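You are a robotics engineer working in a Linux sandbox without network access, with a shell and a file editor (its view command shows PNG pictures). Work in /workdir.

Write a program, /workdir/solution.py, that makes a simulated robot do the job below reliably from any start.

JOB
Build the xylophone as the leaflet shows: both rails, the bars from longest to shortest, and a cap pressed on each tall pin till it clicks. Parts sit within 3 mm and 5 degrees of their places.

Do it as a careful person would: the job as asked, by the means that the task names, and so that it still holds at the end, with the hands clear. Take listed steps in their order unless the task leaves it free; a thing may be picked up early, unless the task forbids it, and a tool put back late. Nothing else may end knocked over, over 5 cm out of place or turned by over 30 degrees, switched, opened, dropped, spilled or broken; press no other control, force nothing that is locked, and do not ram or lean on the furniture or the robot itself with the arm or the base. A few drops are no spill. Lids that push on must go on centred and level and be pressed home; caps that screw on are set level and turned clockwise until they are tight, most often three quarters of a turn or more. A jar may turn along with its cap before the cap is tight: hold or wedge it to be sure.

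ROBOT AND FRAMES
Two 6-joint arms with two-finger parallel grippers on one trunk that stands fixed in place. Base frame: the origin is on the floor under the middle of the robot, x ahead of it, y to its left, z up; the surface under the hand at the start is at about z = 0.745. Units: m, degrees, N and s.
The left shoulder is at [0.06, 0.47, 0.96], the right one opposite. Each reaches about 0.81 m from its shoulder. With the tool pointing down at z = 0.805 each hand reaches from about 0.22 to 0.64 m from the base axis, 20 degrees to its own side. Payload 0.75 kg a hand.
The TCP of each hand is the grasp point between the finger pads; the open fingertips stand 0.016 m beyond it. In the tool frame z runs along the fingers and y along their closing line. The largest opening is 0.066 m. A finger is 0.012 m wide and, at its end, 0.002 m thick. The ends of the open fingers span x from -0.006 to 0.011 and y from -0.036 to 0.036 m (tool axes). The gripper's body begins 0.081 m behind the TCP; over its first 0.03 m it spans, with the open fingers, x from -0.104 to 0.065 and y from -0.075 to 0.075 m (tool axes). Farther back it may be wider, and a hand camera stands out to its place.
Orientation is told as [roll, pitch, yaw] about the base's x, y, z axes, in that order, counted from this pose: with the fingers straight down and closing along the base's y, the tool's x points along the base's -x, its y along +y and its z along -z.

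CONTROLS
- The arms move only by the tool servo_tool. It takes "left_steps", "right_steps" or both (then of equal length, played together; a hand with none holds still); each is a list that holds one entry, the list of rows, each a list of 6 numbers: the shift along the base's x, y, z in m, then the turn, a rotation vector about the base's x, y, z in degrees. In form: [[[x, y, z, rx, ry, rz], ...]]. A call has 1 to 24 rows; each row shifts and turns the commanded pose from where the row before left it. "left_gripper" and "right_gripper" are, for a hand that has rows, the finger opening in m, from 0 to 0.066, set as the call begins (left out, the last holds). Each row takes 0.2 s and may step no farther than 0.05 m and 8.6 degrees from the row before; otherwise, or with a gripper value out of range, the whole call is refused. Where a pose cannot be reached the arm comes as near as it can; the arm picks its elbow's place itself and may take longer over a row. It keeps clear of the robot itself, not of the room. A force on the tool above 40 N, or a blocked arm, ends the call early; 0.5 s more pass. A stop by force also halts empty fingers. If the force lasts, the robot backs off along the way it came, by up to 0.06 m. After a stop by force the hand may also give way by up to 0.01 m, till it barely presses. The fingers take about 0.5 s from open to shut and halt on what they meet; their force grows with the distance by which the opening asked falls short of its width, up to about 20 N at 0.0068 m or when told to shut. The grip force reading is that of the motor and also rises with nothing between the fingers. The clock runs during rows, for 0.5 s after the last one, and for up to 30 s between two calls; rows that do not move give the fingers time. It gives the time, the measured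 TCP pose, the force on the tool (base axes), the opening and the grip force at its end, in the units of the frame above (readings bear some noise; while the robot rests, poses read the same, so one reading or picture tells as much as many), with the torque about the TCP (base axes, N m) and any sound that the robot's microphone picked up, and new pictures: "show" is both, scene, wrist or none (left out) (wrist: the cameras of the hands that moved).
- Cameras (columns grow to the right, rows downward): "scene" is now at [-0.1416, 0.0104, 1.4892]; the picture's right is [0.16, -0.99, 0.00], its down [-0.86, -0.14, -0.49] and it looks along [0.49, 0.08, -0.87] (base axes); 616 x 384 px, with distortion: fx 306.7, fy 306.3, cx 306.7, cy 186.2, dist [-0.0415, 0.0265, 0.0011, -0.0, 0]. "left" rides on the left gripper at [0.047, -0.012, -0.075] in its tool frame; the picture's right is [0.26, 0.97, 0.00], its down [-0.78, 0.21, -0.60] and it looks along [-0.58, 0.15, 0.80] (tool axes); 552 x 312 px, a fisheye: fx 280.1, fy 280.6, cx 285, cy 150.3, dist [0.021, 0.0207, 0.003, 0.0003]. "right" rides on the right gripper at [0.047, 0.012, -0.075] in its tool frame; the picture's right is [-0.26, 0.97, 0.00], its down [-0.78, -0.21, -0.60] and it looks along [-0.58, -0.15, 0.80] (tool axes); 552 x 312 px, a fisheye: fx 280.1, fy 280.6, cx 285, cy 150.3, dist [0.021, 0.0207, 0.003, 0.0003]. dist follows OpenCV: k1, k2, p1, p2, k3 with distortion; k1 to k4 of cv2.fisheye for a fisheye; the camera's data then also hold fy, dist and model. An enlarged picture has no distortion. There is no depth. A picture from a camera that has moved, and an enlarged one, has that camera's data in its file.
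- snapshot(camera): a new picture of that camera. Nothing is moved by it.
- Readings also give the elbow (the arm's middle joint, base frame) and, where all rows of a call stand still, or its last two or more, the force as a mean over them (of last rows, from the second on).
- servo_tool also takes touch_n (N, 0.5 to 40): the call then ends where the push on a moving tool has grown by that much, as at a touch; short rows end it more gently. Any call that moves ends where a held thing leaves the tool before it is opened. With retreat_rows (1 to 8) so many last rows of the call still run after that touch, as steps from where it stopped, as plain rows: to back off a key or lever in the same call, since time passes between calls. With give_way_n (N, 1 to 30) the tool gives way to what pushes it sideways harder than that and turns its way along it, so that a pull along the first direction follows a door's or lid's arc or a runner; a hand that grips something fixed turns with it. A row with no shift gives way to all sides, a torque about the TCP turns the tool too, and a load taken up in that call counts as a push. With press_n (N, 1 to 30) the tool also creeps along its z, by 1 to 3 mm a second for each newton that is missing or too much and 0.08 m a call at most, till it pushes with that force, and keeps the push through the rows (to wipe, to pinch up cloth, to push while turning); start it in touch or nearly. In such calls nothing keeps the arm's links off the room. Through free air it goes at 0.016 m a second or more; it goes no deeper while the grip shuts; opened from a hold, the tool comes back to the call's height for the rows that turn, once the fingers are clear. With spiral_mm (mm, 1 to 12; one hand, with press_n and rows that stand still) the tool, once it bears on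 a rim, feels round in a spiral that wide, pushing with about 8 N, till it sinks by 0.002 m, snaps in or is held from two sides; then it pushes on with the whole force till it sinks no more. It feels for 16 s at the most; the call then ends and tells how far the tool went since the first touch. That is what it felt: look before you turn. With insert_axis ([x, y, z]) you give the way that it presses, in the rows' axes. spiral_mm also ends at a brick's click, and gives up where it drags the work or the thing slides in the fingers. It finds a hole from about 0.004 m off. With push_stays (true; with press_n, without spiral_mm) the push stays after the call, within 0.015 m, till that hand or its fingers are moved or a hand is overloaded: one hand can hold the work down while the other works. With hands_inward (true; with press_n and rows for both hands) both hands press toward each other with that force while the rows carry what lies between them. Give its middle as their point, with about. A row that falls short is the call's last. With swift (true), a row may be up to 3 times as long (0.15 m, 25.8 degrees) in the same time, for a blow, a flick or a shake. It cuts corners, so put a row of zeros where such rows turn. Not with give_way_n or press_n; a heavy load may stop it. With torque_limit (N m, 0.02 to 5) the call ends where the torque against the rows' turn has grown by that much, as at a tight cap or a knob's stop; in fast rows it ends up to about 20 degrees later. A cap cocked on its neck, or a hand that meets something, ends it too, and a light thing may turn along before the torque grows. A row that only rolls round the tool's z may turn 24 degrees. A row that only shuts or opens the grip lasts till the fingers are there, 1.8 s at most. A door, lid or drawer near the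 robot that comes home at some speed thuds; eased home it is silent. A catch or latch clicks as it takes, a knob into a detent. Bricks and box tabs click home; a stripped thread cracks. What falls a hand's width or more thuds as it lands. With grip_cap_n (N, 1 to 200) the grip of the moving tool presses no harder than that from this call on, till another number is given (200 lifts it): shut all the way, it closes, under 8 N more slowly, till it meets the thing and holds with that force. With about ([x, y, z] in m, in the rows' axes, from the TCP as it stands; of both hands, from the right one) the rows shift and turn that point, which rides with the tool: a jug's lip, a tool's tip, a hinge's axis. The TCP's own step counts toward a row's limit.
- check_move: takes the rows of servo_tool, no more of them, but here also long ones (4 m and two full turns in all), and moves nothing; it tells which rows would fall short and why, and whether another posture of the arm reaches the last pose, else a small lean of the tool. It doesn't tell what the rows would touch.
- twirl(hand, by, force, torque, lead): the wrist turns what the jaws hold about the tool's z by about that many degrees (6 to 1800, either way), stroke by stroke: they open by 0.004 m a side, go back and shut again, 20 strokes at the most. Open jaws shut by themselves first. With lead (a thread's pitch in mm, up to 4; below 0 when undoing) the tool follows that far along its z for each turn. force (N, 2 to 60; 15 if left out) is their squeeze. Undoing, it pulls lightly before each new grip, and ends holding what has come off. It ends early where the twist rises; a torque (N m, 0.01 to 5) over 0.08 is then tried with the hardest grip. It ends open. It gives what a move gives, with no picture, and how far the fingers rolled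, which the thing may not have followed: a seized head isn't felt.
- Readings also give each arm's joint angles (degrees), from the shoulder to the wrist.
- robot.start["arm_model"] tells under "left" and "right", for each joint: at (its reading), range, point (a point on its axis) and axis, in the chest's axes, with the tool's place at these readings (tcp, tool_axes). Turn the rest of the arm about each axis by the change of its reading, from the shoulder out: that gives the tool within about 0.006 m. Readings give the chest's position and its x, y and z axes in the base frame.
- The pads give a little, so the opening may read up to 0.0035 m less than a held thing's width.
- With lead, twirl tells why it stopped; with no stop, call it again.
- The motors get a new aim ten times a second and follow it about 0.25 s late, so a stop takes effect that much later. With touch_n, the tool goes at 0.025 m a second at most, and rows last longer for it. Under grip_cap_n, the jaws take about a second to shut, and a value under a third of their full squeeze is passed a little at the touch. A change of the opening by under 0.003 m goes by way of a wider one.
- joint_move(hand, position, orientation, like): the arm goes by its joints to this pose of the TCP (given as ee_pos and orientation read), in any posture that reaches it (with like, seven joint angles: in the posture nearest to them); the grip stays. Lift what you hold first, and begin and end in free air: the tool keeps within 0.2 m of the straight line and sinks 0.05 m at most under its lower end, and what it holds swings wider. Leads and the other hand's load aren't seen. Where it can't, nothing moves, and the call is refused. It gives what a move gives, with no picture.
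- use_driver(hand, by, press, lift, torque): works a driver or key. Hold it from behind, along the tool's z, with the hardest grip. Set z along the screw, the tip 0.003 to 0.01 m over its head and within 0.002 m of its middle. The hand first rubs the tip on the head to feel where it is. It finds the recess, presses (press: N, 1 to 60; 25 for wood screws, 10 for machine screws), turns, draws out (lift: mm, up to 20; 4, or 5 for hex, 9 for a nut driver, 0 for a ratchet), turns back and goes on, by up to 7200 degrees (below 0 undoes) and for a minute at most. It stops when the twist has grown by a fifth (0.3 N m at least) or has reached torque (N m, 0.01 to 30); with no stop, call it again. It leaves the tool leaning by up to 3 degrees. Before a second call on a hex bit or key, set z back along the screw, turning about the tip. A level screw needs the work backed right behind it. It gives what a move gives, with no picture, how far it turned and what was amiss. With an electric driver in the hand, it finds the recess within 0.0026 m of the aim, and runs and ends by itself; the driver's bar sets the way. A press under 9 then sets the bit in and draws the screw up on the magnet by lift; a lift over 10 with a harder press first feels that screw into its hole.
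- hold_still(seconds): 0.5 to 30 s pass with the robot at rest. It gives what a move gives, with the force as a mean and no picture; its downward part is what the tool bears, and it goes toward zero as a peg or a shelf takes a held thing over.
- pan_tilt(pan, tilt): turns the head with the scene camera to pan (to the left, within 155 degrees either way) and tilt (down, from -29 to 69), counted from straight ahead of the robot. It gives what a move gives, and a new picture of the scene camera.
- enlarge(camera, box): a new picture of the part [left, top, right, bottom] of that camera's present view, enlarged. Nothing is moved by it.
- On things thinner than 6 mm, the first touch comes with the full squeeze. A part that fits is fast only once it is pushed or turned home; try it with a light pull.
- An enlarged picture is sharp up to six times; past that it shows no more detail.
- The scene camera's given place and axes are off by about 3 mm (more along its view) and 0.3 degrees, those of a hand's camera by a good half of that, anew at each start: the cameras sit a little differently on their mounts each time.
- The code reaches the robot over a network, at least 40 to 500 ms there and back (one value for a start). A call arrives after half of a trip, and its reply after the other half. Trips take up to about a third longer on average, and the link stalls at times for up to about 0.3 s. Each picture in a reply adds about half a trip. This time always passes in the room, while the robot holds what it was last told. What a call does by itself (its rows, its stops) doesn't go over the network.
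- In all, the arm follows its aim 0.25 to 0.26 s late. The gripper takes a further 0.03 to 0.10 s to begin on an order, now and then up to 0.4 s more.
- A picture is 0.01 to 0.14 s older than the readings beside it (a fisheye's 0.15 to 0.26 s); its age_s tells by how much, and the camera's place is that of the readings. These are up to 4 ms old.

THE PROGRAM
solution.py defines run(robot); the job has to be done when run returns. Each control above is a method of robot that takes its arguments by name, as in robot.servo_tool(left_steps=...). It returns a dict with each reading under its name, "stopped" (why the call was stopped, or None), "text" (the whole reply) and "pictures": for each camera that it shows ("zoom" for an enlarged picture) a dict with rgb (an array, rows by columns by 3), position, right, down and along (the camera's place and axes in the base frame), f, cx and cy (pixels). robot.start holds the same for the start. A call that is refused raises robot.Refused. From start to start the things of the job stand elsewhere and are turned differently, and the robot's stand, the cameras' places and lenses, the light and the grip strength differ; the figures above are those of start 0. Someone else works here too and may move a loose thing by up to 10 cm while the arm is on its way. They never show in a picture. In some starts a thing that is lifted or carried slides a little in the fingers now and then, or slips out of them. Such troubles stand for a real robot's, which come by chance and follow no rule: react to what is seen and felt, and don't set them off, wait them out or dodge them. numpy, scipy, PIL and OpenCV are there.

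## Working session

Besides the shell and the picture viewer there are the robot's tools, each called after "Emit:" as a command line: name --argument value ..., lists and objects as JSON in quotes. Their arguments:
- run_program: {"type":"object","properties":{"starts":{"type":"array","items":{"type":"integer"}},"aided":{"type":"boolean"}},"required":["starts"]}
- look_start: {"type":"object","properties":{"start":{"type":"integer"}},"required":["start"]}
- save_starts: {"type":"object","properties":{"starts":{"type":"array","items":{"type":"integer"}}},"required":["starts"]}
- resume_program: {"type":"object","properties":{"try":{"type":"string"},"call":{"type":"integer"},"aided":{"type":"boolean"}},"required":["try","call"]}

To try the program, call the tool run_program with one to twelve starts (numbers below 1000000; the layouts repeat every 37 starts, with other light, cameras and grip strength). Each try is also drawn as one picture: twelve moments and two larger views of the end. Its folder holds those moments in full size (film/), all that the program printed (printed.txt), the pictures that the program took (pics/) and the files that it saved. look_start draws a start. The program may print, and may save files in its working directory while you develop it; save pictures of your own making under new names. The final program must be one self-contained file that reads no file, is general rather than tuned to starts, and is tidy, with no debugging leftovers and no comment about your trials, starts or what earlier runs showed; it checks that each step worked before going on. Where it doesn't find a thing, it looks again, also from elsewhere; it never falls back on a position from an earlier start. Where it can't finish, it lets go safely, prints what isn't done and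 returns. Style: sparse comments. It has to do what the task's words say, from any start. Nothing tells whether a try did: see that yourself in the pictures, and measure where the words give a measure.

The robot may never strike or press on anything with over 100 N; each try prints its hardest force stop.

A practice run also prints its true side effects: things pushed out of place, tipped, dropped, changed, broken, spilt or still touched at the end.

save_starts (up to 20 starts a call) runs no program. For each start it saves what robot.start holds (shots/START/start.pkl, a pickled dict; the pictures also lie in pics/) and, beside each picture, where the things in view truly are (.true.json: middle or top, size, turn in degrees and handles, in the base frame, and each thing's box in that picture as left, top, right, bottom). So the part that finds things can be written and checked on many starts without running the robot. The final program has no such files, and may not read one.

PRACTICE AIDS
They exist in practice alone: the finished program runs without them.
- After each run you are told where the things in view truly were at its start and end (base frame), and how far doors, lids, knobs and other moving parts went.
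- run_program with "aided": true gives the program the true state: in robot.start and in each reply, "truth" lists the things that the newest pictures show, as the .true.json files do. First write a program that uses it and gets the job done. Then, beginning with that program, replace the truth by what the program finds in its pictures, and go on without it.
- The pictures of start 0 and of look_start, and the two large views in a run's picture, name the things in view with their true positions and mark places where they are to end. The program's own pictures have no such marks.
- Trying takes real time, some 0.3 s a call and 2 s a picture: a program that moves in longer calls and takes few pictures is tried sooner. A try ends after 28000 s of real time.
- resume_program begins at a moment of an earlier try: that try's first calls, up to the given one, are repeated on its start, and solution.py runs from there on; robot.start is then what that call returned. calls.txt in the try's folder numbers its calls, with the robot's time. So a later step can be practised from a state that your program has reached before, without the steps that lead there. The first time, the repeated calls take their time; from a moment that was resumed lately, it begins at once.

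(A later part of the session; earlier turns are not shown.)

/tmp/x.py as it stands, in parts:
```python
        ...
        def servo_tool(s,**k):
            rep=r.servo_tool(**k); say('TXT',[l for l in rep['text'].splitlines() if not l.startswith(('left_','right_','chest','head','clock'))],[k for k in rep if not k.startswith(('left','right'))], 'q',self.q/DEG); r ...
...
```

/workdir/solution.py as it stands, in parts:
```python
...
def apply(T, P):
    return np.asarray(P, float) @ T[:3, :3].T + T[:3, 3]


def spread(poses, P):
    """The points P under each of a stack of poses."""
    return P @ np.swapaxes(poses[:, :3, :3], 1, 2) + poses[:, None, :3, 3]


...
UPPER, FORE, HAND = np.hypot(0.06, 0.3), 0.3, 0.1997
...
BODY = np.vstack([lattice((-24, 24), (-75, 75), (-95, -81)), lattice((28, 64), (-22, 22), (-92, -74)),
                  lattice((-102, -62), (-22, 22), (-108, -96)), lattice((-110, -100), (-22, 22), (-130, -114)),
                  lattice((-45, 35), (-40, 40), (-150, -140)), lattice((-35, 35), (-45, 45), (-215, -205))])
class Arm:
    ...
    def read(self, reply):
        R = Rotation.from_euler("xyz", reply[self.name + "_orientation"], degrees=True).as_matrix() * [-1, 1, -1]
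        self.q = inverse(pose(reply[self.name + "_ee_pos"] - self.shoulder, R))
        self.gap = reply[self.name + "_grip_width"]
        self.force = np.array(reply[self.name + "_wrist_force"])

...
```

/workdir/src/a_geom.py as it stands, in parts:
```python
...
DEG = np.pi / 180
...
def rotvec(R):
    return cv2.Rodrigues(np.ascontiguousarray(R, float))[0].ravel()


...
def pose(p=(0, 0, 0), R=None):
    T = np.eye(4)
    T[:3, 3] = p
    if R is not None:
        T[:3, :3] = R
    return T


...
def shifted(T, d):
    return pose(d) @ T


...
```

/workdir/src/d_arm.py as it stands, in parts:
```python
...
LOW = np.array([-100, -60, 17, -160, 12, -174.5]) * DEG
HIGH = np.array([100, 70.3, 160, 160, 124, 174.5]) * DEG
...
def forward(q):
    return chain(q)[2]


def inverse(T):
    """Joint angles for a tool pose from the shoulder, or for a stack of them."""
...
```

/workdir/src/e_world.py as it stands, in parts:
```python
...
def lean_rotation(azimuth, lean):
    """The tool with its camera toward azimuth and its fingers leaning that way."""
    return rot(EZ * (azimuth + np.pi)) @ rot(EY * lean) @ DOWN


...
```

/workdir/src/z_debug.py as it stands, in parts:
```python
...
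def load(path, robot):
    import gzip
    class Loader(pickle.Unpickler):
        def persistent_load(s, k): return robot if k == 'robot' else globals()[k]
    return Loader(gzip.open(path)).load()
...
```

View /workdir/runs/033_start91/film.png

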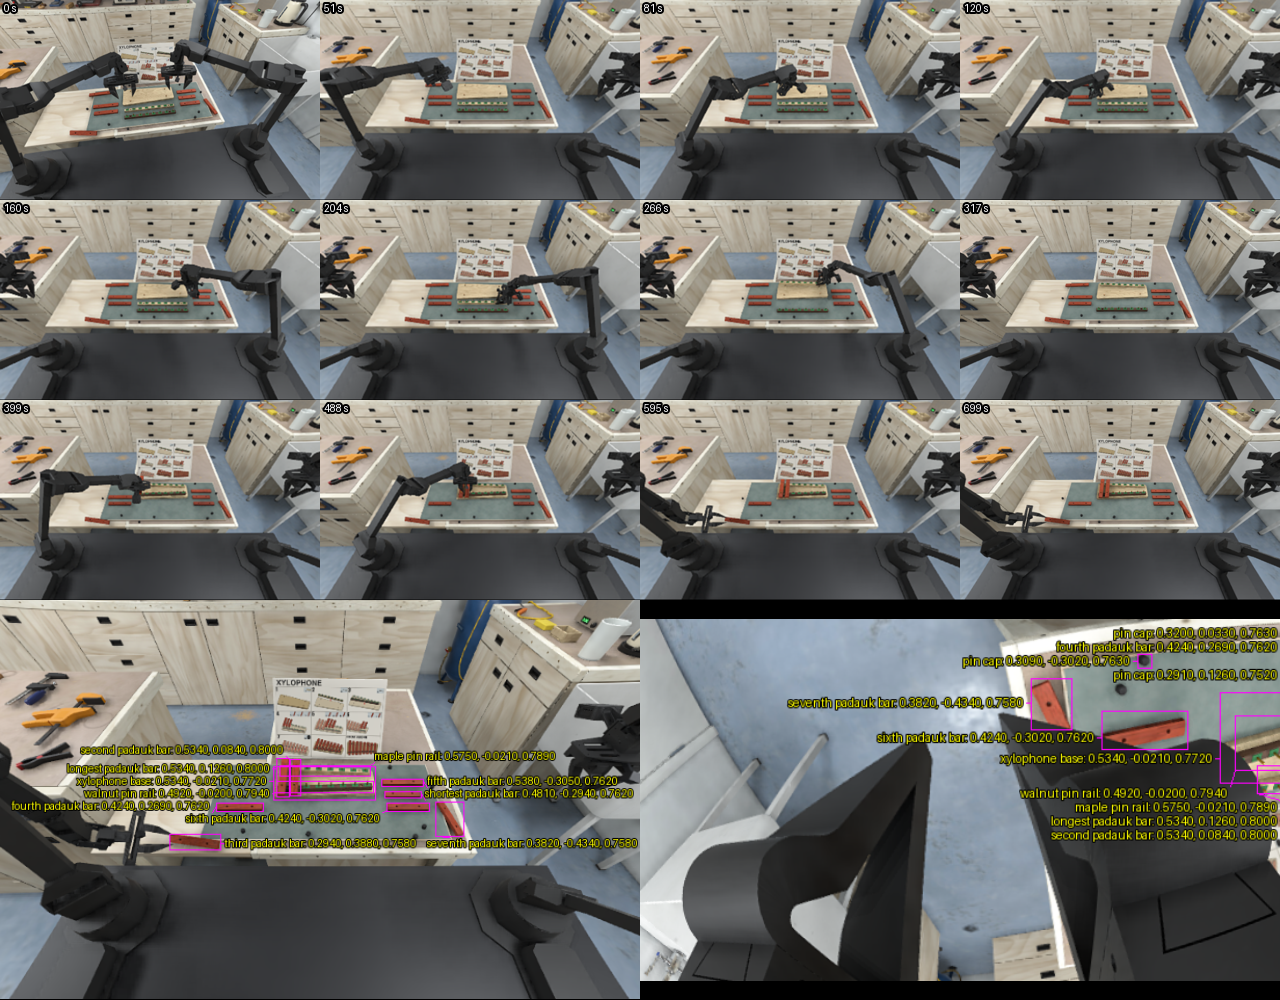

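```bash
cd /workdir; cat mk.sh; cp solution.py /tmp/sol033.py; mkdir -p exp/p; cat > exp/p/stuck.py <<'EOF'
def run(robot):
    import pickle
    out = open('log.txt', 'w')
    def P(*a): out.write(' '.join(map(str, a)) + '\n'); out.flush()
    r = robot.hold_still(seconds=0.5)
    sh = np.array([0.06, 0.47, 0.96])
    def state(r):
        R = Rotation.from_euler("xyz", r["left_orientation"], degrees=True).as_matrix() * [-1, 1, -1]
        return pose(r["left_ee_pos"], R)
    P(r['left_ee_pos'], r['left_orientation'], r['left_joint angles'])
    for k in range(6):
        for s in (1, -1):
            row = [0.0] * 6; row[k] = s * (0.02 if k < 3 else 6.0)
            c = robot.check_move(left_steps=[[row]])
            P(row, {k: v for k, v in c.items() if k != 'pictures'})
    for name, row in (('up', [0, 0, .007, 0, 0, 0]), ('out', [.01, .003, .003, 0, 0, 0])):
        r = robot.servo_tool(left_steps=[[[float(v) for v in row]] * 3])
        P(name, r['left_ee_pos'], r['left_joint angles'], [l for l in r['text'].splitlines() if 'reach' in l])
    try:
        r = robot.joint_move(hand='left', position=[0.36, 0.42, 0.95], orientation=[0.0, 0.0, 0.0])
        P('joint_move', r['text'])
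    except Exception as e:
        P('refused', e)
    rng = np.random.default_rng(0); T0 = state(robot.hold_still(seconds=0.5)); res = []
    while len(res) < 700:
        p = [rng.uniform(0.24, 0.38), rng.uniform(0.22, 0.6), rng.uniform(0.76, 0.88)]
        T = pose(p, lean_rotation(rng.uniform(-np.pi, np.pi), rng.uniform(-42, 50) * DEG))
        q = inverse(shifted(T, -sh))
        if np.any(q < LOW) or np.any(q > HIGH) or (q[2] < 125 * DEG and rng.random() < 0.9): continue
        q0 = inverse(shifted(T0, -sh)); mid = shifted(T, [0.08, 0, 0.04])
        qm = inverse(shifted(mid, -sh))
        path = [T0] + [shifted(forward(q0 + (qm - q0) * t), sh) for t in (0.25, 0.5, 0.75, 1)] + [T]
        rows = [[float(v) for v in np.r_[b[:3, 3] - a[:3, 3], rotvec(b[:3, :3] @ a[:3, :3].T) / DEG]] for a, b in zip(path, path[1:])]
        try: text = robot.check_move(left_steps=[rows])['text']
        except Exception as e: text = 'refused ' + str(e)
        res.append((T, q, text))
        if len(res) % 50 == 0: pickle.dump(res, open('res.pkl', 'wb'))
EOF
cat src/a_geom.py src/b_parts.py src/c_vision.py src/d_arm.py src/e_world.py exp/p/stuck.py > solution.py; python3 -c "import solution"
```

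```text
#!/bin/bash
# mk.sh [python lines appended]  -> debug build ; mk.sh final -> clean build
cd /workdir
if [ "$1" = final ]; then cat src/[a-y]_*.py | grep -v '#DBG$' > solution.py; else cat src/[a-z]_*.py > solution.py; for l in "$@"; do echo "$l" >> solution.py; done; fi
python3 -m py_compile solution.py && wc -l solution.py
```

Emit:
resume_program --try "033_start91" --call 300

```text
start 91: the program ran to its end; ended at 746 s after 717 calls; force stops 0; side effects: none; picture: runs/034_start91/film.png
truly, at the start (base frame, m): xylophone base middle [0.535, -0.02, 0.772], turned -90.0 degrees; walnut pin rail middle [0.365, -0.02, 0.776], turned -90.0 degrees; maple pin rail middle [0.418, -0.02, 0.771], turned -90.0 degrees; longest padauk bar middle [0.602, 0.323, 0.762], turned 92.0 degrees; second padauk bar middle [0.481, 0.276, 0.762], turned -90.0 degrees; third padauk bar middle [0.294, 0.388, 0.758], turned -99.0 degrees; fourth padauk bar middle [0.424, 0.269, 0.762], turned -90.0 degrees; fifth padauk bar middle [0.538, -0.305, 0.762], turned -90.0 degrees; sixth padauk bar middle [0.424, -0.302, 0.762], turned -90.0 degrees; seventh padauk bar middle [0.382, -0.434, 0.759], turned -165.0 degrees; shortest padauk bar middle [0.481, -0.294, 0.762], turned -90.0 degrees; pin cap middle [0.67, 0.12, 0.752], turned 37.0 degrees; pin cap middle [0.291, 0.126, 0.752], turned 51.0 degrees; pin cap middle [0.331, 0.242, 0.763], turned 165.0 degrees; pin cap middle [0.48, 0.406, 0.752], turned -161.0 degrees; pin cap middle [0.517, -0.412, 0.763], turned 46.0 degrees
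truly, at the end (base frame, m): xylophone base middle [0.533, -0.021, 0.772], turned -91.0 degrees; walnut pin rail middle [0.492, -0.02, 0.794], turned -88.0 degrees; maple pin rail middle [0.575, -0.022, 0.789], turned -93.0 degrees; longest padauk bar middle [0.534, 0.126, 0.8], turned 179.0 degrees; second padauk bar middle [0.534, 0.084, 0.8], turned -2.0 degrees; third padauk bar middle [0.294, 0.388, 0.758], turned -99.0 degrees; fourth padauk bar middle [0.424, 0.269, 0.762], turned -90.0 degrees; fifth padauk bar middle [0.538, -0.305, 0.762], turned -90.0 degrees; sixth padauk bar middle [0.424, -0.301, 0.762], turned -90.0 degrees; seventh padauk bar middle [0.382, -0.434, 0.758], turned -165.0 degrees; shortest padauk bar middle [0.481, -0.294, 0.762], turned -90.0 degrees; pin cap middle [0.32, 0.033, 0.763], turned -111.0 degrees; pin cap middle [0.291, 0.126, 0.752], turned 51.0 degrees; pin cap middle [0.331, 0.242, 0.763], turned 165.0 degrees; pin cap middle [0.517, -0.412, 0.763], turned 46.0 degrees; pin cap middle [0.309, -0.302, 0.763], turned -84.0 degrees
```

```bash
cd /workdir; cut -c1-520 runs/034_start91/log.txt; python3 - <<'EOF'
import pickle,collections,re
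res=pickle.load(open('/workdir/runs/034_start91/res.pkl','rb'))
print(len(res)); c=collections.Counter(re.sub(r'[-\d.]+','#',t)[:260] for T,q,t in res)
for k,v in c.most_common(12): print(v,k)
EOF
```

```text
[0.2674, 0.4468, 0.7939] [-40.6, 30.6, 50.0] [-37.2, 19.9, 0.0, 152.5, 66.2, 51.9, -38.6]
[0.02, 0.0, 0.0, 0.0, 0.0, 0.0] {'stopped': None, 'text': 'every row is in reach', 'every row is in reach': ''}
[-0.02, 0.0, 0.0, 0.0, 0.0, 0.0] {'stopped': None, 'text': "left hand would fall short: row 1 (row 1: the arm would meet the robot's body; short by 0.02 m and 0.0 degrees; no clear posture reaches the last pose from here; it does with the tool turned by [-2.0, 10.0, -11.0] degrees about the base axes)", 'left hand would fall short': "row 1 (row 1: the arm would meet the robot's body; short by 0.02 m and 0.0 degrees; no clear posture reaches the last pose from here; it does with the tool turned by [-2.0, 10.0, -11.0
[0.0, 0.02, 0.0, 0.0, 0.0, 0.0] {'stopped': None, 'text': "left hand would fall short: row 1 (row 1: the arm would meet the robot's body; short by 0.014 m and 0.0 degrees; another posture of the arm reaches the last pose)", 'left hand would fall short': "row 1 (row 1: the arm would meet the robot's body; short by 0.014 m and 0.0 degrees; another posture of the arm reaches the last pose)"}
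[0.0, -0.02, 0.0, 0.0, 0.0, 0.0] {'stopped': None, 'text': "left hand would fall short: row 1 (row 1: the arm would meet the robot's body; short by 0.014 m and 0.0 degrees; another posture of the arm reaches the last pose)", 'left hand would fall short': "row 1 (row 1: the arm would meet the robot's body; short by 0.014 m and 0.0 degrees; another posture of the arm reaches the last pose)"}
[0.0, 0.0, 0.02, 0.0, 0.0, 0.0] {'stopped': None, 'text': 'every row is in reach', 'every row is in reach': ''}
[0.0, 0.0, -0.02, 0.0, 0.0, 0.0] {'stopped': None, 'text': "left hand would fall short: row 1 (row 1: the arm would meet the robot's body; short by 0.012 m and 0.0 degrees; another posture of the arm reaches the last pose)", 'left hand would fall short': "row 1 (row 1: the arm would meet the robot's body; short by 0.012 m and 0.0 degrees; another posture of the arm reaches the last pose)"}
[0.0, 0.0, 0.0, 6.0, 0.0, 0.0] {'stopped': None, 'text': 'every row is in reach', 'every row is in reach': ''}
[0.0, 0.0, 0.0, -6.0, 0.0, 0.0] {'stopped': None, 'text': 'every row is in reach', 'every row is in reach': ''}
[0.0, 0.0, 0.0, 0.0, 6.0, 0.0] {'stopped': None, 'text': 'every row is in reach', 'every row is in reach': ''}
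[0.0, 0.0, 0.0, 0.0, -6.0, 0.0] {'stopped': None, 'text': "left hand would fall short: row 1 (row 1: the arm would meet the robot's body; short by 0.0 m and 6.0 degrees; no clear posture reaches the last pose from here; it does with the tool turned by [-11.0, 4.0, -10.0] degrees about the base axes)", 'left hand would fall short': "row 1 (row 1: the arm would meet the robot's body; short by 0.0 m and 6.0 degrees; no clear posture reaches the last pose from here; it does with the tool turned by [-11.0, 4.0, -10.0] d
[0.0, 0.0, 0.0, 0.0, 0.0, 6.0] {'stopped': None, 'text': "left hand would fall short: row 1 (row 1: the arm would meet the robot's body; short by 0.0 m and 6.0 degrees; no clear posture reaches the last pose from here; it does with the tool turned by [-12.0, 2.0, -8.0] degrees about the base axes)", 'left hand would fall short': "row 1 (row 1: the arm would meet the robot's body; short by 0.0 m and 6.0 degrees; no clear posture reaches the last pose from here; it does with the tool turned by [-12.0, 2.0, -8.0] degr
[0.0, 0.0, 0.0, 0.0, 0.0, -6.0] {'stopped': None, 'text': 'every row is in reach', 'every row is in reach': ''}
up [0.2673, 0.4467, 0.7941] [-37.2, 19.9, 0.0, 152.5, 66.0, 52.1, -38.6] ["left hand out of reach, approached as far as the arm can: row 1 (row 1: the arm would meet the robot's body; short by 0.005 m and 0.0 degrees)"]
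out [0.2933, 0.4547, 0.8019] [-34.6, 19.0, 0.0, 147.4, 63.9, 54.1, -30.5] []
joint_move clock: 599.9
left_ee_pos: [0.3544, 0.4216, 0.9394]
left_orientation: [0.1, 2.0, -0.1]
left_wrist_force: [-0.2, 0.7, -6.2]
left_ft_torque: [-0.07, -0.12, -0.07]
left_grip_width: 0.0243
left_grasp_force: 0.0
left_joint angles: [9.2, -5.1, 0.0, 119.7, 0.3, 67.4, 8.9]
left_elbow: [0.089, 0.4637, 1.262]
right_ee_pos: [0.2205, -0.5277, 1.0979]
right_orientation: [-2.0, 0.2, 3.4]
right_wrist_force: [0.3, -1.1, 0.2]
right_ft_torque: [0.02, 0.0, -0.03]
right_grip_width: 0.0243
right_grasp_force: 0.1
right_joint angles: [-17.5, -35.5, 0.0, 114.2, -2.0, 100.8, -21.3]
right_elbow: [-0.0594, -0.4314, 1.2363]
chest position: [0.0001, 0.0001, 0.9599]
chest axes: [[1.0, 0.0, 0.0], [0.0, 1.0, 0.0], [0.0, 0.0, 1.0]]
head pan, tilt: [0.0, 49.9]
700
686 every row is in reach
11 left hand would fall short: row # (row #: the arm would meet the robot's body; short by # m and # degrees; no clear posture reaches the last pose from here; it does with the tool turned by [#, #, #] degrees about the base axes)
2 left hand would fall short: row # (row #: joint # at its end (# is at the shoulder); short by # m and # degrees; another posture of the arm reaches the last pose)
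1 left hand would fall short: row # (row #: the arm can't take that pose from this posture; short by # m and # degrees; another posture of the arm reaches the last pose)
```

```bash
cd /workdir; cat > /tmp/a.py <<'EOF'
import pickle,collections,re
exec(open('/workdir/solution.py').read())
np.set_printoptions(precision=3,suppress=True,linewidth=200)
res=pickle.load(open('/workdir/runs/034_start91/res.pkl','rb'))
sh=np.array([.06,.47,.96])
bad=np.array(["robot's body" in t for T,q,t in res])
Ts=np.array([r[0] for r in res]); qs=np.array([r[1] for r in res])
W=Ts[:,:3,3]-HAND*Ts[:,:3,2]
for k in np.where(bad)[0]: print(Ts[k,:3,3],W[k],'r %.3f'%np.hypot(*(W[k]-sh)[:2]),(qs[k]/DEG).round(0),re.search(r'short by [\d.]+ m and [\d.]+',res[k][2])[0], res[k][2][28:34])
B=spread(Ts,BODY)
def feats(B):
    deck=np.hypot(np.maximum(B[...,0]-.185,0),np.maximum(B[...,2]-.845,0)).min(-1)
    foot=np.hypot(B[...,0]-.06,B[...,1]-.47).min(-1)
    return deck,foot
deck,foot=feats(B)
print('bad deck',deck[bad],'foot',foot[bad]); print('good deck',np.sort(deck[~bad])[:25]); print('good foot',np.sort(foot[~bad])[:25])
print('q3 good',np.sort(qs[~bad,2]/DEG)[::-1][:30].round(0))
T=pose([0.2674,0.4468,0.7939],Rotation.from_euler('xyz',[-40.6,30.6,50],degrees=True).as_matrix()*[-1,1,-1]); print('stuck',feats(apply(T,BODY)), T[:3,3]-HAND*T[:3,2])
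T=shifted(forward(np.array([39.88,3.38,154.45,-56.35,53.29,22.92])*DEG),sh); print('stuck0',feats(apply(T,BODY)),T[:3,3], T[:3,3]-HAND*T[:3,2])
EOF
python3 /tmp/a.py
```

```text
[0.265 0.476 0.804] [0.197 0.6   0.945] r 0.189 [ 43.  13. 155. -65.  49. -15.] short by 0.006 m and 0.0 row 5 
[0.311 0.278 0.787] [0.198 0.312 0.948] r 0.209 [-49.  14. 151. 131.  25.  20.] short by 0.018 m and 0.0 row 5 
[0.247 0.305 0.77 ] [0.188 0.222 0.942] r 0.279 [ -63.   21.  136.   40.   45. -151.] short by 0.01 m and 0.0 row 5 
[0.249 0.432 0.762] [0.261 0.426 0.961] r 0.205 [ -12.   10.  152.    2.   22. -169.] short by 0.004 m and 0.0 row 5 
[0.256 0.407 0.764] [0.246 0.413 0.963] r 0.195 [ -17.    8.  154.   -4.   15. -160.] short by 0.009 m and 0.0 row 5 
[0.306 0.282 0.827] [0.159 0.322 0.957] r 0.178 [-56.   9. 157. 129.  40.  14.] short by 0.017 m and 0.0 row 5 
[0.251 0.399 0.776] [0.235 0.547 0.909] r 0.191 [ 24.  24. 153. -70.  49.  -3.] short by 0.004 m and 0.0 row 5 
[0.266 0.429 0.786] [0.159 0.326 0.919] r 0.175 [-55.  21. 157.  79.  49.   3.] short by 0.043 m and 0.0 row 5 
[0.253 0.267 0.764] [0.177 0.207 0.938] r 0.288 [-66.  22. 134.  46.  41.  36.] short by 0.045 m and 0.0 row 5 
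[0.326 0.354 0.771] [0.205 0.317 0.926] r 0.211 [-47.  20. 150. 104.  36.  15.] short by 0.005 m and 0.0 row 5 
[0.25  0.57  0.772] [0.146 0.62  0.934] r 0.173 [ 60.  16. 158. -85.  35. 169.] short by 0.025 m and 0.0 row 5 
bad deck [0.    0.    0.    0.014 0.005 0.    0.    0.    0.    0.    0.   ] foot [0.108 0.155 0.179 0.088 0.087 0.123 0.108 0.103 0.204 0.155 0.111]
good deck [0.    0.    0.    0.    0.    0.    0.    0.    0.    0.    0.    0.    0.    0.    0.    0.    0.    0.    0.    0.    0.    0.002 0.002 0.003 0.004]
good foot [0.071 0.072 0.086 0.09  0.092 0.095 0.098 0.099 0.099 0.099 0.1   0.101 0.102 0.105 0.106 0.109 0.11  0.11  0.111 0.111 0.111 0.111 0.112 0.112 0.112]
q3 good [160. 160. 159. 159. 159. 159. 159. 158. 158. 158. 158. 157. 157. 157. 157. 157. 157. 156. 156. 156. 156. 156. 156. 156. 156. 156. 156. 156. 156. 155.]
stuck (np.float64(0.0), np.float64(0.11989984079362878)) [0.217 0.589 0.924]
stuck0 (np.float64(0.002439745364994176), np.float64(0.11712380450829599)) [0.263 0.466 0.834] [0.206 0.592 0.978]
```

```bash
cd /workdir; grep -nE "MOVE|TROUBLE|DROP|!!|DONE|FAILED|END|no route|cut short|survey |look around|lump|aside" runs/033_start47/log.txt | cut -c1-170 | head -120
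```

```text
3:survey 18 loose; 8 caps []
5:MOVE the maple rail left from 0.408,0.058,0.756 t0 to seat u-91 z9 l30 c0 gap30 call12 t12
51:MOVE the walnut rail left from 0.292,0.187,0.756 t1 to seat u-91 z9 l30 c0 gap30 call53 t118
85:MOVE bar 1 left from 0.584,0.358,0.756 t0 to seat u-49 z9 l30 c0 gap38 call80 t164
125:MOVE bar 2 left from 0.470,0.354,0.756 t0 to seat u-47 z9 l25 c1 gap38 call105 t197
135:DROP bar 2 27 42 [450.4 405.1 812.8]
136:TROUBLE test drop
138:survey 15 loose; 8 caps []
140:MOVE bar 2 left from 0.453,0.406,0.753 t1 to seat u-47 z12 l30 c2 gap38 call131 t236
180:MOVE bar 3 left from 0.530,0.401,0.755 t0 to seat u-44 z9 l30 c0 gap38 call159 t284
189:DROP bar 3 16 42 [364.9 396.7 797.7]
190:TROUBLE test drop
193:survey 14 loose; 8 caps []
195:MOVE bar 3 left from 0.364,0.396,0.768 t0 to seat u44 z8 l10 c2 gap38 call186 t321
238:   !! left hand): the force on the tool passed its limit at 40 N (th None []
239:   !! left hand): the force on the tool passed its limit at 40 N (th None []
240:   !! left hand): the force on the tool passed its limit at 40 N (th None []
241:   !! left hand): the force on the tool passed its limit at 40 N (th None []
247:   !! left hand): the force on the tool passed its limit at 40 N (th None []
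248:   !! left hand): the force on the tool passed its limit at 40 N (th None []
249:   !! left hand): the force on the tool passed its limit at 40 N (th None []
251:   !! left hand): the force on the tool passed its limit at 40 N (th None []
253:   !! left hand): the force on the tool passed its limit at 40 N (th None []
260:   !! left hand): the force on the tool passed its limit at 40 N (th None []
261:   !! left hand): the force on the tool passed its limit at 40 N (th None []
262:   !! left hand): the force on the tool passed its limit at 40 N (th None []
263:   !! left hand): the force on the tool passed its limit at 40 N (th None []
269:   !! left hand): the force on the tool passed its limit at 40 N (th None []
270:   !! left hand): the force on the tool passed its limit at 40 N (th None []
272:   !! left hand): the force on the tool passed its limit at 40 N (th None []
274:   !! left hand): the force on the tool passed its limit at 40 N (th None []
281:   !! left hand): the force on the tool passed its limit at 40 N (th None []
282:   !! left hand): the force on the tool passed its limit at 40 N (th None []
283:   !! left hand): the force on the tool passed its limit at 40 N (th None []
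284:   !! left hand): the force on the tool passed its limit at 40 N (th None []
290:   !! left hand): the force on the tool passed its limit at 40 N (th None []
291:   !! left hand): the force on the tool passed its limit at 40 N (th None []
293:   !! left hand): the force on the tool passed its limit at 40 N (th None ['rm can: row 2 (row 2: joint 2 at its end (1 is at the shoulder); short by 0.008 m and 2.0 
295:   !! left hand): the force on the tool passed its limit at 40 N (th None []
302:   !! left hand): the force on the tool passed its limit at 40 N (th None []
303:TROUBLE bar 3 does not go onto its pins
307:survey 14 loose; 8 caps []
309:MOVE bar 3 left from 0.349,0.056,0.756 t0 to seat u-44 z9 l25 c1 gap38 call269 t446
348:MOVE bar 4 left from 0.389,0.373,0.756 t0 to seat u-42 z9 l25 c1 gap38 call300 t504
383:MOVE bar 5 right from 0.529,-0.228,0.756 t0 to seat u-40 z9 l41 c2 gap38 call327 t553
438:MOVE bar 6 right from 0.294,-0.117,0.756 t0 to seat u-38 z9 l30 c0 gap38 call375 t646
473:MOVE bar 7 right from 0.590,-0.251,0.756 t0 to seat u-36 z9 l25 c1 gap38 call403 t693
519:MOVE bar 8 right from 0.471,-0.216,0.756 t0 to seat u-34 z9 l30 c0 gap38 call440 t748
571:MOVE a cap right from 0.303,-0.345,0.756 t0 to seat u-2 z10 l30 c0 gap26 call479 t813
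577:MOVE a cap right from 0.309,-0.342,0.752 t90 to 0.37,0.06,11 u-5 z9 l42 c4 gap26 call485 t830
590:MOVE a cap left from 0.369,0.057,0.756 t0 to seat u-2 z10 l30 c0 gap26 call502 t869
616:   !!  snap []
619:MOVE a cap left from 0.398,0.498,0.745 t0 to seat u-2 z10 l30 c0 gap26 call529 t911
645:   !!  snap []
648:MOVE a cap left from 0.665,0.432,0.745 t0 to seat u-2 z10 l30 c0 gap26 call558 t965
659:DROP a cap 32 45 [511.4 292.8 809.6]
660:TROUBLE test drop
662:survey 6 loose; 8 caps []
664:MOVE a cap left from 0.511,0.292,0.756 t0 to seat u-2 z10 l30 c0 gap26 call588 t1008
684:   !!  snap []
687:MOVE a cap left from 0.327,0.204,0.756 t0 to seat u-2 z10 l30 c0 gap26 call612 t1046
713:   !!  snap []
716:MOVE a cap right from 0.364,0.109,0.756 t0 to seat u-2 z10 l30 c0 gap26 call641 t1096
742:   !!  snap []
745:MOVE a cap right from 0.535,-0.324,0.756 t0 to seat u-2 z10 l30 c0 gap26 call670 t1141
765:   !!  snap []
768:MOVE a cap right from 0.411,-0.290,0.756 t0 to seat u-2 z10 l30 c0 gap26 call700 t1192
788:   !!  snap []
791:MOVE a cap right from 0.309,-0.272,0.756 t0 to seat u-2 z10 l30 c0 gap26 call731 t1240
812:   !!  snap []
816:DONE
817:END calls 761 clock 1293.50 real 2148.83 cpu 171.43
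```

```bash
cd /workdir; sed -n 195,308p runs/033_start47/log.txt | cut -c1-150; awk '$3>=198 && $3<=225' runs/033_start47/lead.txt
```

```text
MOVE bar 3 left from 0.364,0.396,0.768 t0 to seat u44 z8 l10 c2 gap38 call186 t321
travel left 13 [-0.2 -0.6 -2.2 0.0 -0.6 0.7]
orient 0.78 150 [-2.2 -0.4 1.1 0.0 0.0 -0.0] True
  near bar 4 0.51 27 [0.4 -0.9 0.1 -0.1 0.0 -0.1]
sight bar 3 0.98 65 0.18 hol:1.00 red:0.98 [-0.4 -0.3 0.6 0.3 -0.3 -0.2]
  pic 45 sight bar 3
  at grip 1.74 [-0.9 -1.2 -1.2 -0.0 -0.2 0.1]
  gripped 25.70 [-0.8 -1.5 -1.2 -0.1 -0.2 0.2]
held 0.81 62 0.31 hol:0.79 red:0.81 [-0.0 1.4 -0.3 0.6 0.7 0.6] gap 25.70
  pic 46 held
travel left 16 [-0.2 -0.9 -3.1 0.5 -0.5 -0.0]
held 0.88 68 0.32 hol:0.83 red:0.91 [0.0 0.2 0.2 0.1 -0.1 0.1] gap 25.70
base 0.74 236 0.56 bra:0.71 gre:0.64 hol:0.57 map:0.00 red:0.82 wal:0.79 woo:1.00 [-0.3 0.1 0.5 0.1 0.1 0.1]
  pic 47 base
  misses [0.7 -0.9 32.7 0.7 -0.7 31.8]
  hover 1.03 [0.8 -0.6 26.2 0.8 -0.8 26.3]
held 0.92 71 0.37 hol:0.88 red:0.94 [0.0 -0.0 0.3 0.3 -0.2 -0.0] gap 25.70
base 0.76 240 0.54 bra:0.65 gre:0.74 hol:0.50 map:0.20 red:0.87 wal:0.79 woo:0.94 [-0.3 0.5 0.4 0.0 0.1 -0.0]
  pic 48 base
  misses [0.6 -0.1 26.1 0.6 -0.4 26.0]
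  hover 0.92 [0.6 0.7 24.0 0.6 0.3 23.6]
  thread [-2.9 2.4 19.6 -2.9 3.0 20.6]
  stir [-0.7 0.8 12.7 -0.7 0.9 12.5] [18.6 -13.3 -2.7]
held 0.95 72 0.32 hol:1.00 red:0.92 [0.0 -0.0 -0.0 0.1 -0.4 -0.2] gap 25.70
  base others 0.67 0.67
base 0.72 228 0.56 bra:0.58 gre:0.76 hol:0.20 map:0.36 red:0.94 wal:0.78 woo:0.58 [0.2 -0.2 -0.1 -0.1 0.0 0.1]
  pic 49 base
  misses [-0.4 0.6 12.9 -0.3 1.1 12.1]
  sway 2.50 [-0.9 1.8 6.8 -0.9 3.0 4.6]
held 0.88 69 0.34 hol:0.75 red:0.94 [-0.0 -0.0 0.3 0.0 3.3 0.1] gap 25.70
base 0.67 203 0.49 bra:0.60 gre:0.76 hol:0.00 map:0.29 red:0.93 wal:0.80 woo:0.00 [0.7 -0.6 0.1 -0.0 0.0 -0.1]
  pic 50 base
  misses [-0.8 1.1 6.9 -0.7 2.1 9.9]
  sway 4.00 [-0.6 1.5 5.7 -0.6 2.1 3.4]
held 0.88 70 0.38 hol:0.71 red:0.95 [-0.0 0.0 0.1 0.2 3.8 0.3] gap 25.70
base 0.69 207 0.51 bra:0.56 gre:0.86 hol:0.00 map:0.38 red:0.90 wal:0.84 woo:0.00 [0.4 -0.4 0.0 -0.0 0.0 -0.1]
  pic 51 base
  misses [-0.8 1.1 5.7 -0.8 1.1 9.5]
  sway 5.50 [-1.2 1.7 6.0 -1.2 2.4 4.2]
held 0.88 74 0.35 hol:0.71 red:0.95 [0.1 0.0 0.1 0.1 4.2 -0.6] gap 25.70
base 0.71 210 0.52 bra:0.57 gre:0.84 hol:0.00 map:0.43 red:0.94 wal:0.88 woo:0.00 [0.9 -0.5 0.3 -0.1 -0.0 -0.1]
  pic 52 base
  misses [-0.9 1.2 5.6 -0.7 2.6 10.3]
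   !! left hand): the force on the tool passed its limit at 40 N (th None []
   !! left hand): the force on the tool passed its limit at 40 N (th None []
   !! left hand): the force on the tool passed its limit at 40 N (th None []
   !! left hand): the force on the tool passed its limit at 40 N (th None []
  hover 22.33 [5.9 -2.8 68.8 5.9 -2.4 70.3]
held 0.73 61 0.34 hol:0.75 red:0.73 [0.2 -0.1 -0.6 0.1 0.4 -0.1] gap 25.70
base 0.79 282 0.54 bra:0.79 gre:0.72 hol:0.82 map:0.33 red:0.95 wal:0.78 woo:0.93 [3.0 -1.9 0.1 0.0 0.0 -0.1]
  pic 53 base
  misses [9.1 -4.8 68.0 9.1 -4.4 70.2]
   !! left hand): the force on the tool passed its limit at 40 N (th None []
   !! left hand): the force on the tool passed its limit at 40 N (th None []
   !! left hand): the force on the tool passed its limit at 40 N (th None []
  hover 30.89 [16.2 -10.6 72.3 16.3 -10.2 70.8]
   !! left hand): the force on the tool passed its limit at 40 N (th None []
  thread [23.7 -15.4 78.3 23.8 -15.3 73.8]
   !! left hand): the force on the tool passed its limit at 40 N (th None []
  stir [10.0 -6.5 54.4 10.0 -6.9 55.1] [14.8 -9.6 -2.7]
held 0.76 63 0.41 hol:0.79 red:0.75 [0.0 -0.0 -0.2 0.1 0.1 -0.0] gap 25.70
  base others 0.66 0.66
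base 0.71 246 0.56 bra:0.67 gre:0.68 hol:0.80 map:0.09 red:0.89 wal:0.78 woo:0.54 [-3.3 1.9 -3.1 0.0 0.1 0.1]
  pic 54 base
  misses [6.8 -4.6 57.3 6.8 -4.9 58.3]
   !! left hand): the force on the tool passed its limit at 40 N (th None []
   !! left hand): the force on the tool passed its limit at 40 N (th None []
   !! left hand): the force on the tool passed its limit at 40 N (th None []
   !! left hand): the force on the tool passed its limit at 40 N (th None []
  hover 26.94 [14.2 -10.4 67.0 14.2 -10.6 65.1]
held 0.74 61 0.34 hol:0.71 red:0.76 [-0.0 -0.1 -0.0 0.3 0.0 -0.0] gap 25.70
base 0.81 233 0.55 bra:0.88 gre:0.63 hol:1.00 map:0.25 red:0.95 wal:0.82 woo:0.96 [2.5 -1.0 2.8 0.0 0.0 -0.1]
  pic 55 base
  misses [16.6 -11.5 64.2 16.6 -11.8 62.2]
   !! left hand): the force on the tool passed its limit at 40 N (th None []
   !! left hand): the force on the tool passed its limit at 40 N (th None []
  hover 21.78 [13.0 -10.2 52.6 13.0 -10.2 51.7]
   !! left hand): the force on the tool passed its limit at 40 N (th None []
  thread [11.1 -8.6 72.1 11.1 -8.2 73.0]
   !! left hand): the force on the tool passed its limit at 40 N (th None []
  stir [6.3 -5.8 47.1 6.3 -5.9 49.1] [9.7 -7.4 -1.1]
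held 0.73 62 0.38 hol:0.75 red:0.72 [-0.1 0.0 0.3 0.1 3.5 -0.5] gap 25.70
  base others 0.74 0.74
base 0.79 263 0.48 bra:0.77 gre:0.76 hol:0.83 map:0.00 red:0.96 wal:0.81 woo:0.54 [-0.1 -0.3 0.3 0.1 0.0 0.0]
  pic 56 base
  misses [5.6 -6.1 47.1 5.9 -5.4 54.6]
   !! left hand): the force on the tool passed its limit at 40 N (th None []
   !! left hand): the force on the tool passed its limit at 40 N (th None []
   !! left hand): the force on the tool passed its limit at 40 N (th None []
   !! left hand): the force on the tool passed its limit at 40 N (th None []
  hover 33.66 [21.9 -14.3 68.8 21.9 -13.7 69.1]
held 0.74 63 0.33 hol:0.71 red:0.75 [-0.1 -0.0 0.0 0.1 -0.1 0.0] gap 25.70
base 0.88 212 0.50 bra:0.92 gre:0.87 hol:0.67 map:0.36 red:0.97 wal:0.87 woo:1.00 [0.3 -0.3 0.1 0.0 0.0 -0.0]
  pic 57 base
  misses [22.2 -14.6 68.8 22.2 -14.1 69.0]
   !! left hand): the force on the tool passed its limit at 40 N (th None []
   !! left hand): the force on the tool passed its limit at 40 N (th None []
  hover 31.46 [14.5 -8.2 77.8 14.5 -7.8 81.4]
   !! left hand): the force on the tool passed its limit at 40 N (th None ['rm can: row 2 (row 2: joint 2 at its end (1 is at the shoulder); short by 
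  thread [27.5 -18.2 37.1 27.6 -18.4 32.9]
   !! left hand): the force on the tool passed its limit at 40 N (th None []
  stir [15.3 -10.7 76.4 15.3 -10.3 79.5] [-12.3 7.6 1.8]
held 0.73 62 0.36 hol:0.71 red:0.74 [0.1 -0.0 -0.1 0.1 0.2 -0.0] gap 25.70
  base others 0.74 0.76
base 0.79 236 0.46 bra:0.85 gre:0.58 hol:0.88 map:0.36 red:0.95 wal:0.79 woo:0.96 [1.4 -1.2 1.2 -0.1 0.0 -0.0]
  pic 58 base
  misses [16.7 -11.8 75.1 16.7 -11.4 78.4]
   !! left hand): the force on the tool passed its limit at 40 N (th None []
TROUBLE bar 3 does not go onto its pins
travel left 28 [-1.0 -0.4 1.6 0.3 0.1 -0.1]
  put down [-0.4 -0.9 1.0 -0.3 -0.0 -0.3]
travel left 27 [-0.3 0.8 1.3 -0.1 -0.1 -0.0]
survey 14 loose; 8 caps []
  pic 59 survey
drive left 198 0 -0.25 0.07 0.91 -0.22 -0.81 -0.36 -35.89 53.02 46.37 -9.45 88.65 -37.18 -16.50 13.40 -1.90
drive left 200 0 -0.28 -0.86 0.94 0.20 0.09 -0.14 -35.92 53.12 47.20 -9.47 86.45 -37.40 19.10 -13.50 -3.70
drive left 201 0 -0.22 -0.36 -0.19 0.06 0.39 0.48 -35.98 52.61 48.33 -9.32 86.45 -37.38 13.00 -9.60 -3.30
drive left 203 0 -0.29 1.09 -0.74 0.02 0.16 0.04 -36.00 52.59 48.33 -8.99 86.48 -37.02 -9.70 8.00 -1.30
drive left 204 0 -0.19 1.11 -0.39 -0.07 0.42 -0.58 -36.10 52.57 47.99 -9.15 86.22 -37.05 -13.50 11.00 -0.30
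drive left 205 0 0.32 0.36 0.20 0.18 -0.39 0.03 -36.11 53.33 47.39 -9.16 87.03 -37.66 -15.80 12.50 -0.60
drive left 206 1 0.27 0.85 1.43 0.11 -0.61 0.05 -36.06 53.53 47.71 -9.09 85.47 -36.90 5.20 -3.90 8.90
drive left 207 1 0.32 -1.36 1.49 -0.02 -0.38 0.36 -36.11 54.41 47.47 -9.00 85.90 -37.29 18.60 -13.30 -2.70
drive left 209 1 0.45 0.93 -0.04 -0.40 0.05 -0.20 -35.89 55.83 46.01 -9.69 86.47 -36.48 -18.20 12.30 2.20
drive left 211 1 0.49 0.70 0.20 -0.50 -0.15 -0.38 -35.24 59.98 38.67 -11.41 92.59 -36.48 -19.70 14.40 2.30
drive left 213 1 0.48 0.96 -0.19 -0.55 0.31 -0.57 -34.55 65.91 27.59 -13.40 100.70 -36.26 -19.80 12.60 0.90
drive left 216 0 -0.01 0.24 -0.57 -0.00 0.34 0.01 -34.32 66.05 22.41 -14.19 104.23 -37.34 17.10 -12.10 -3.10
```

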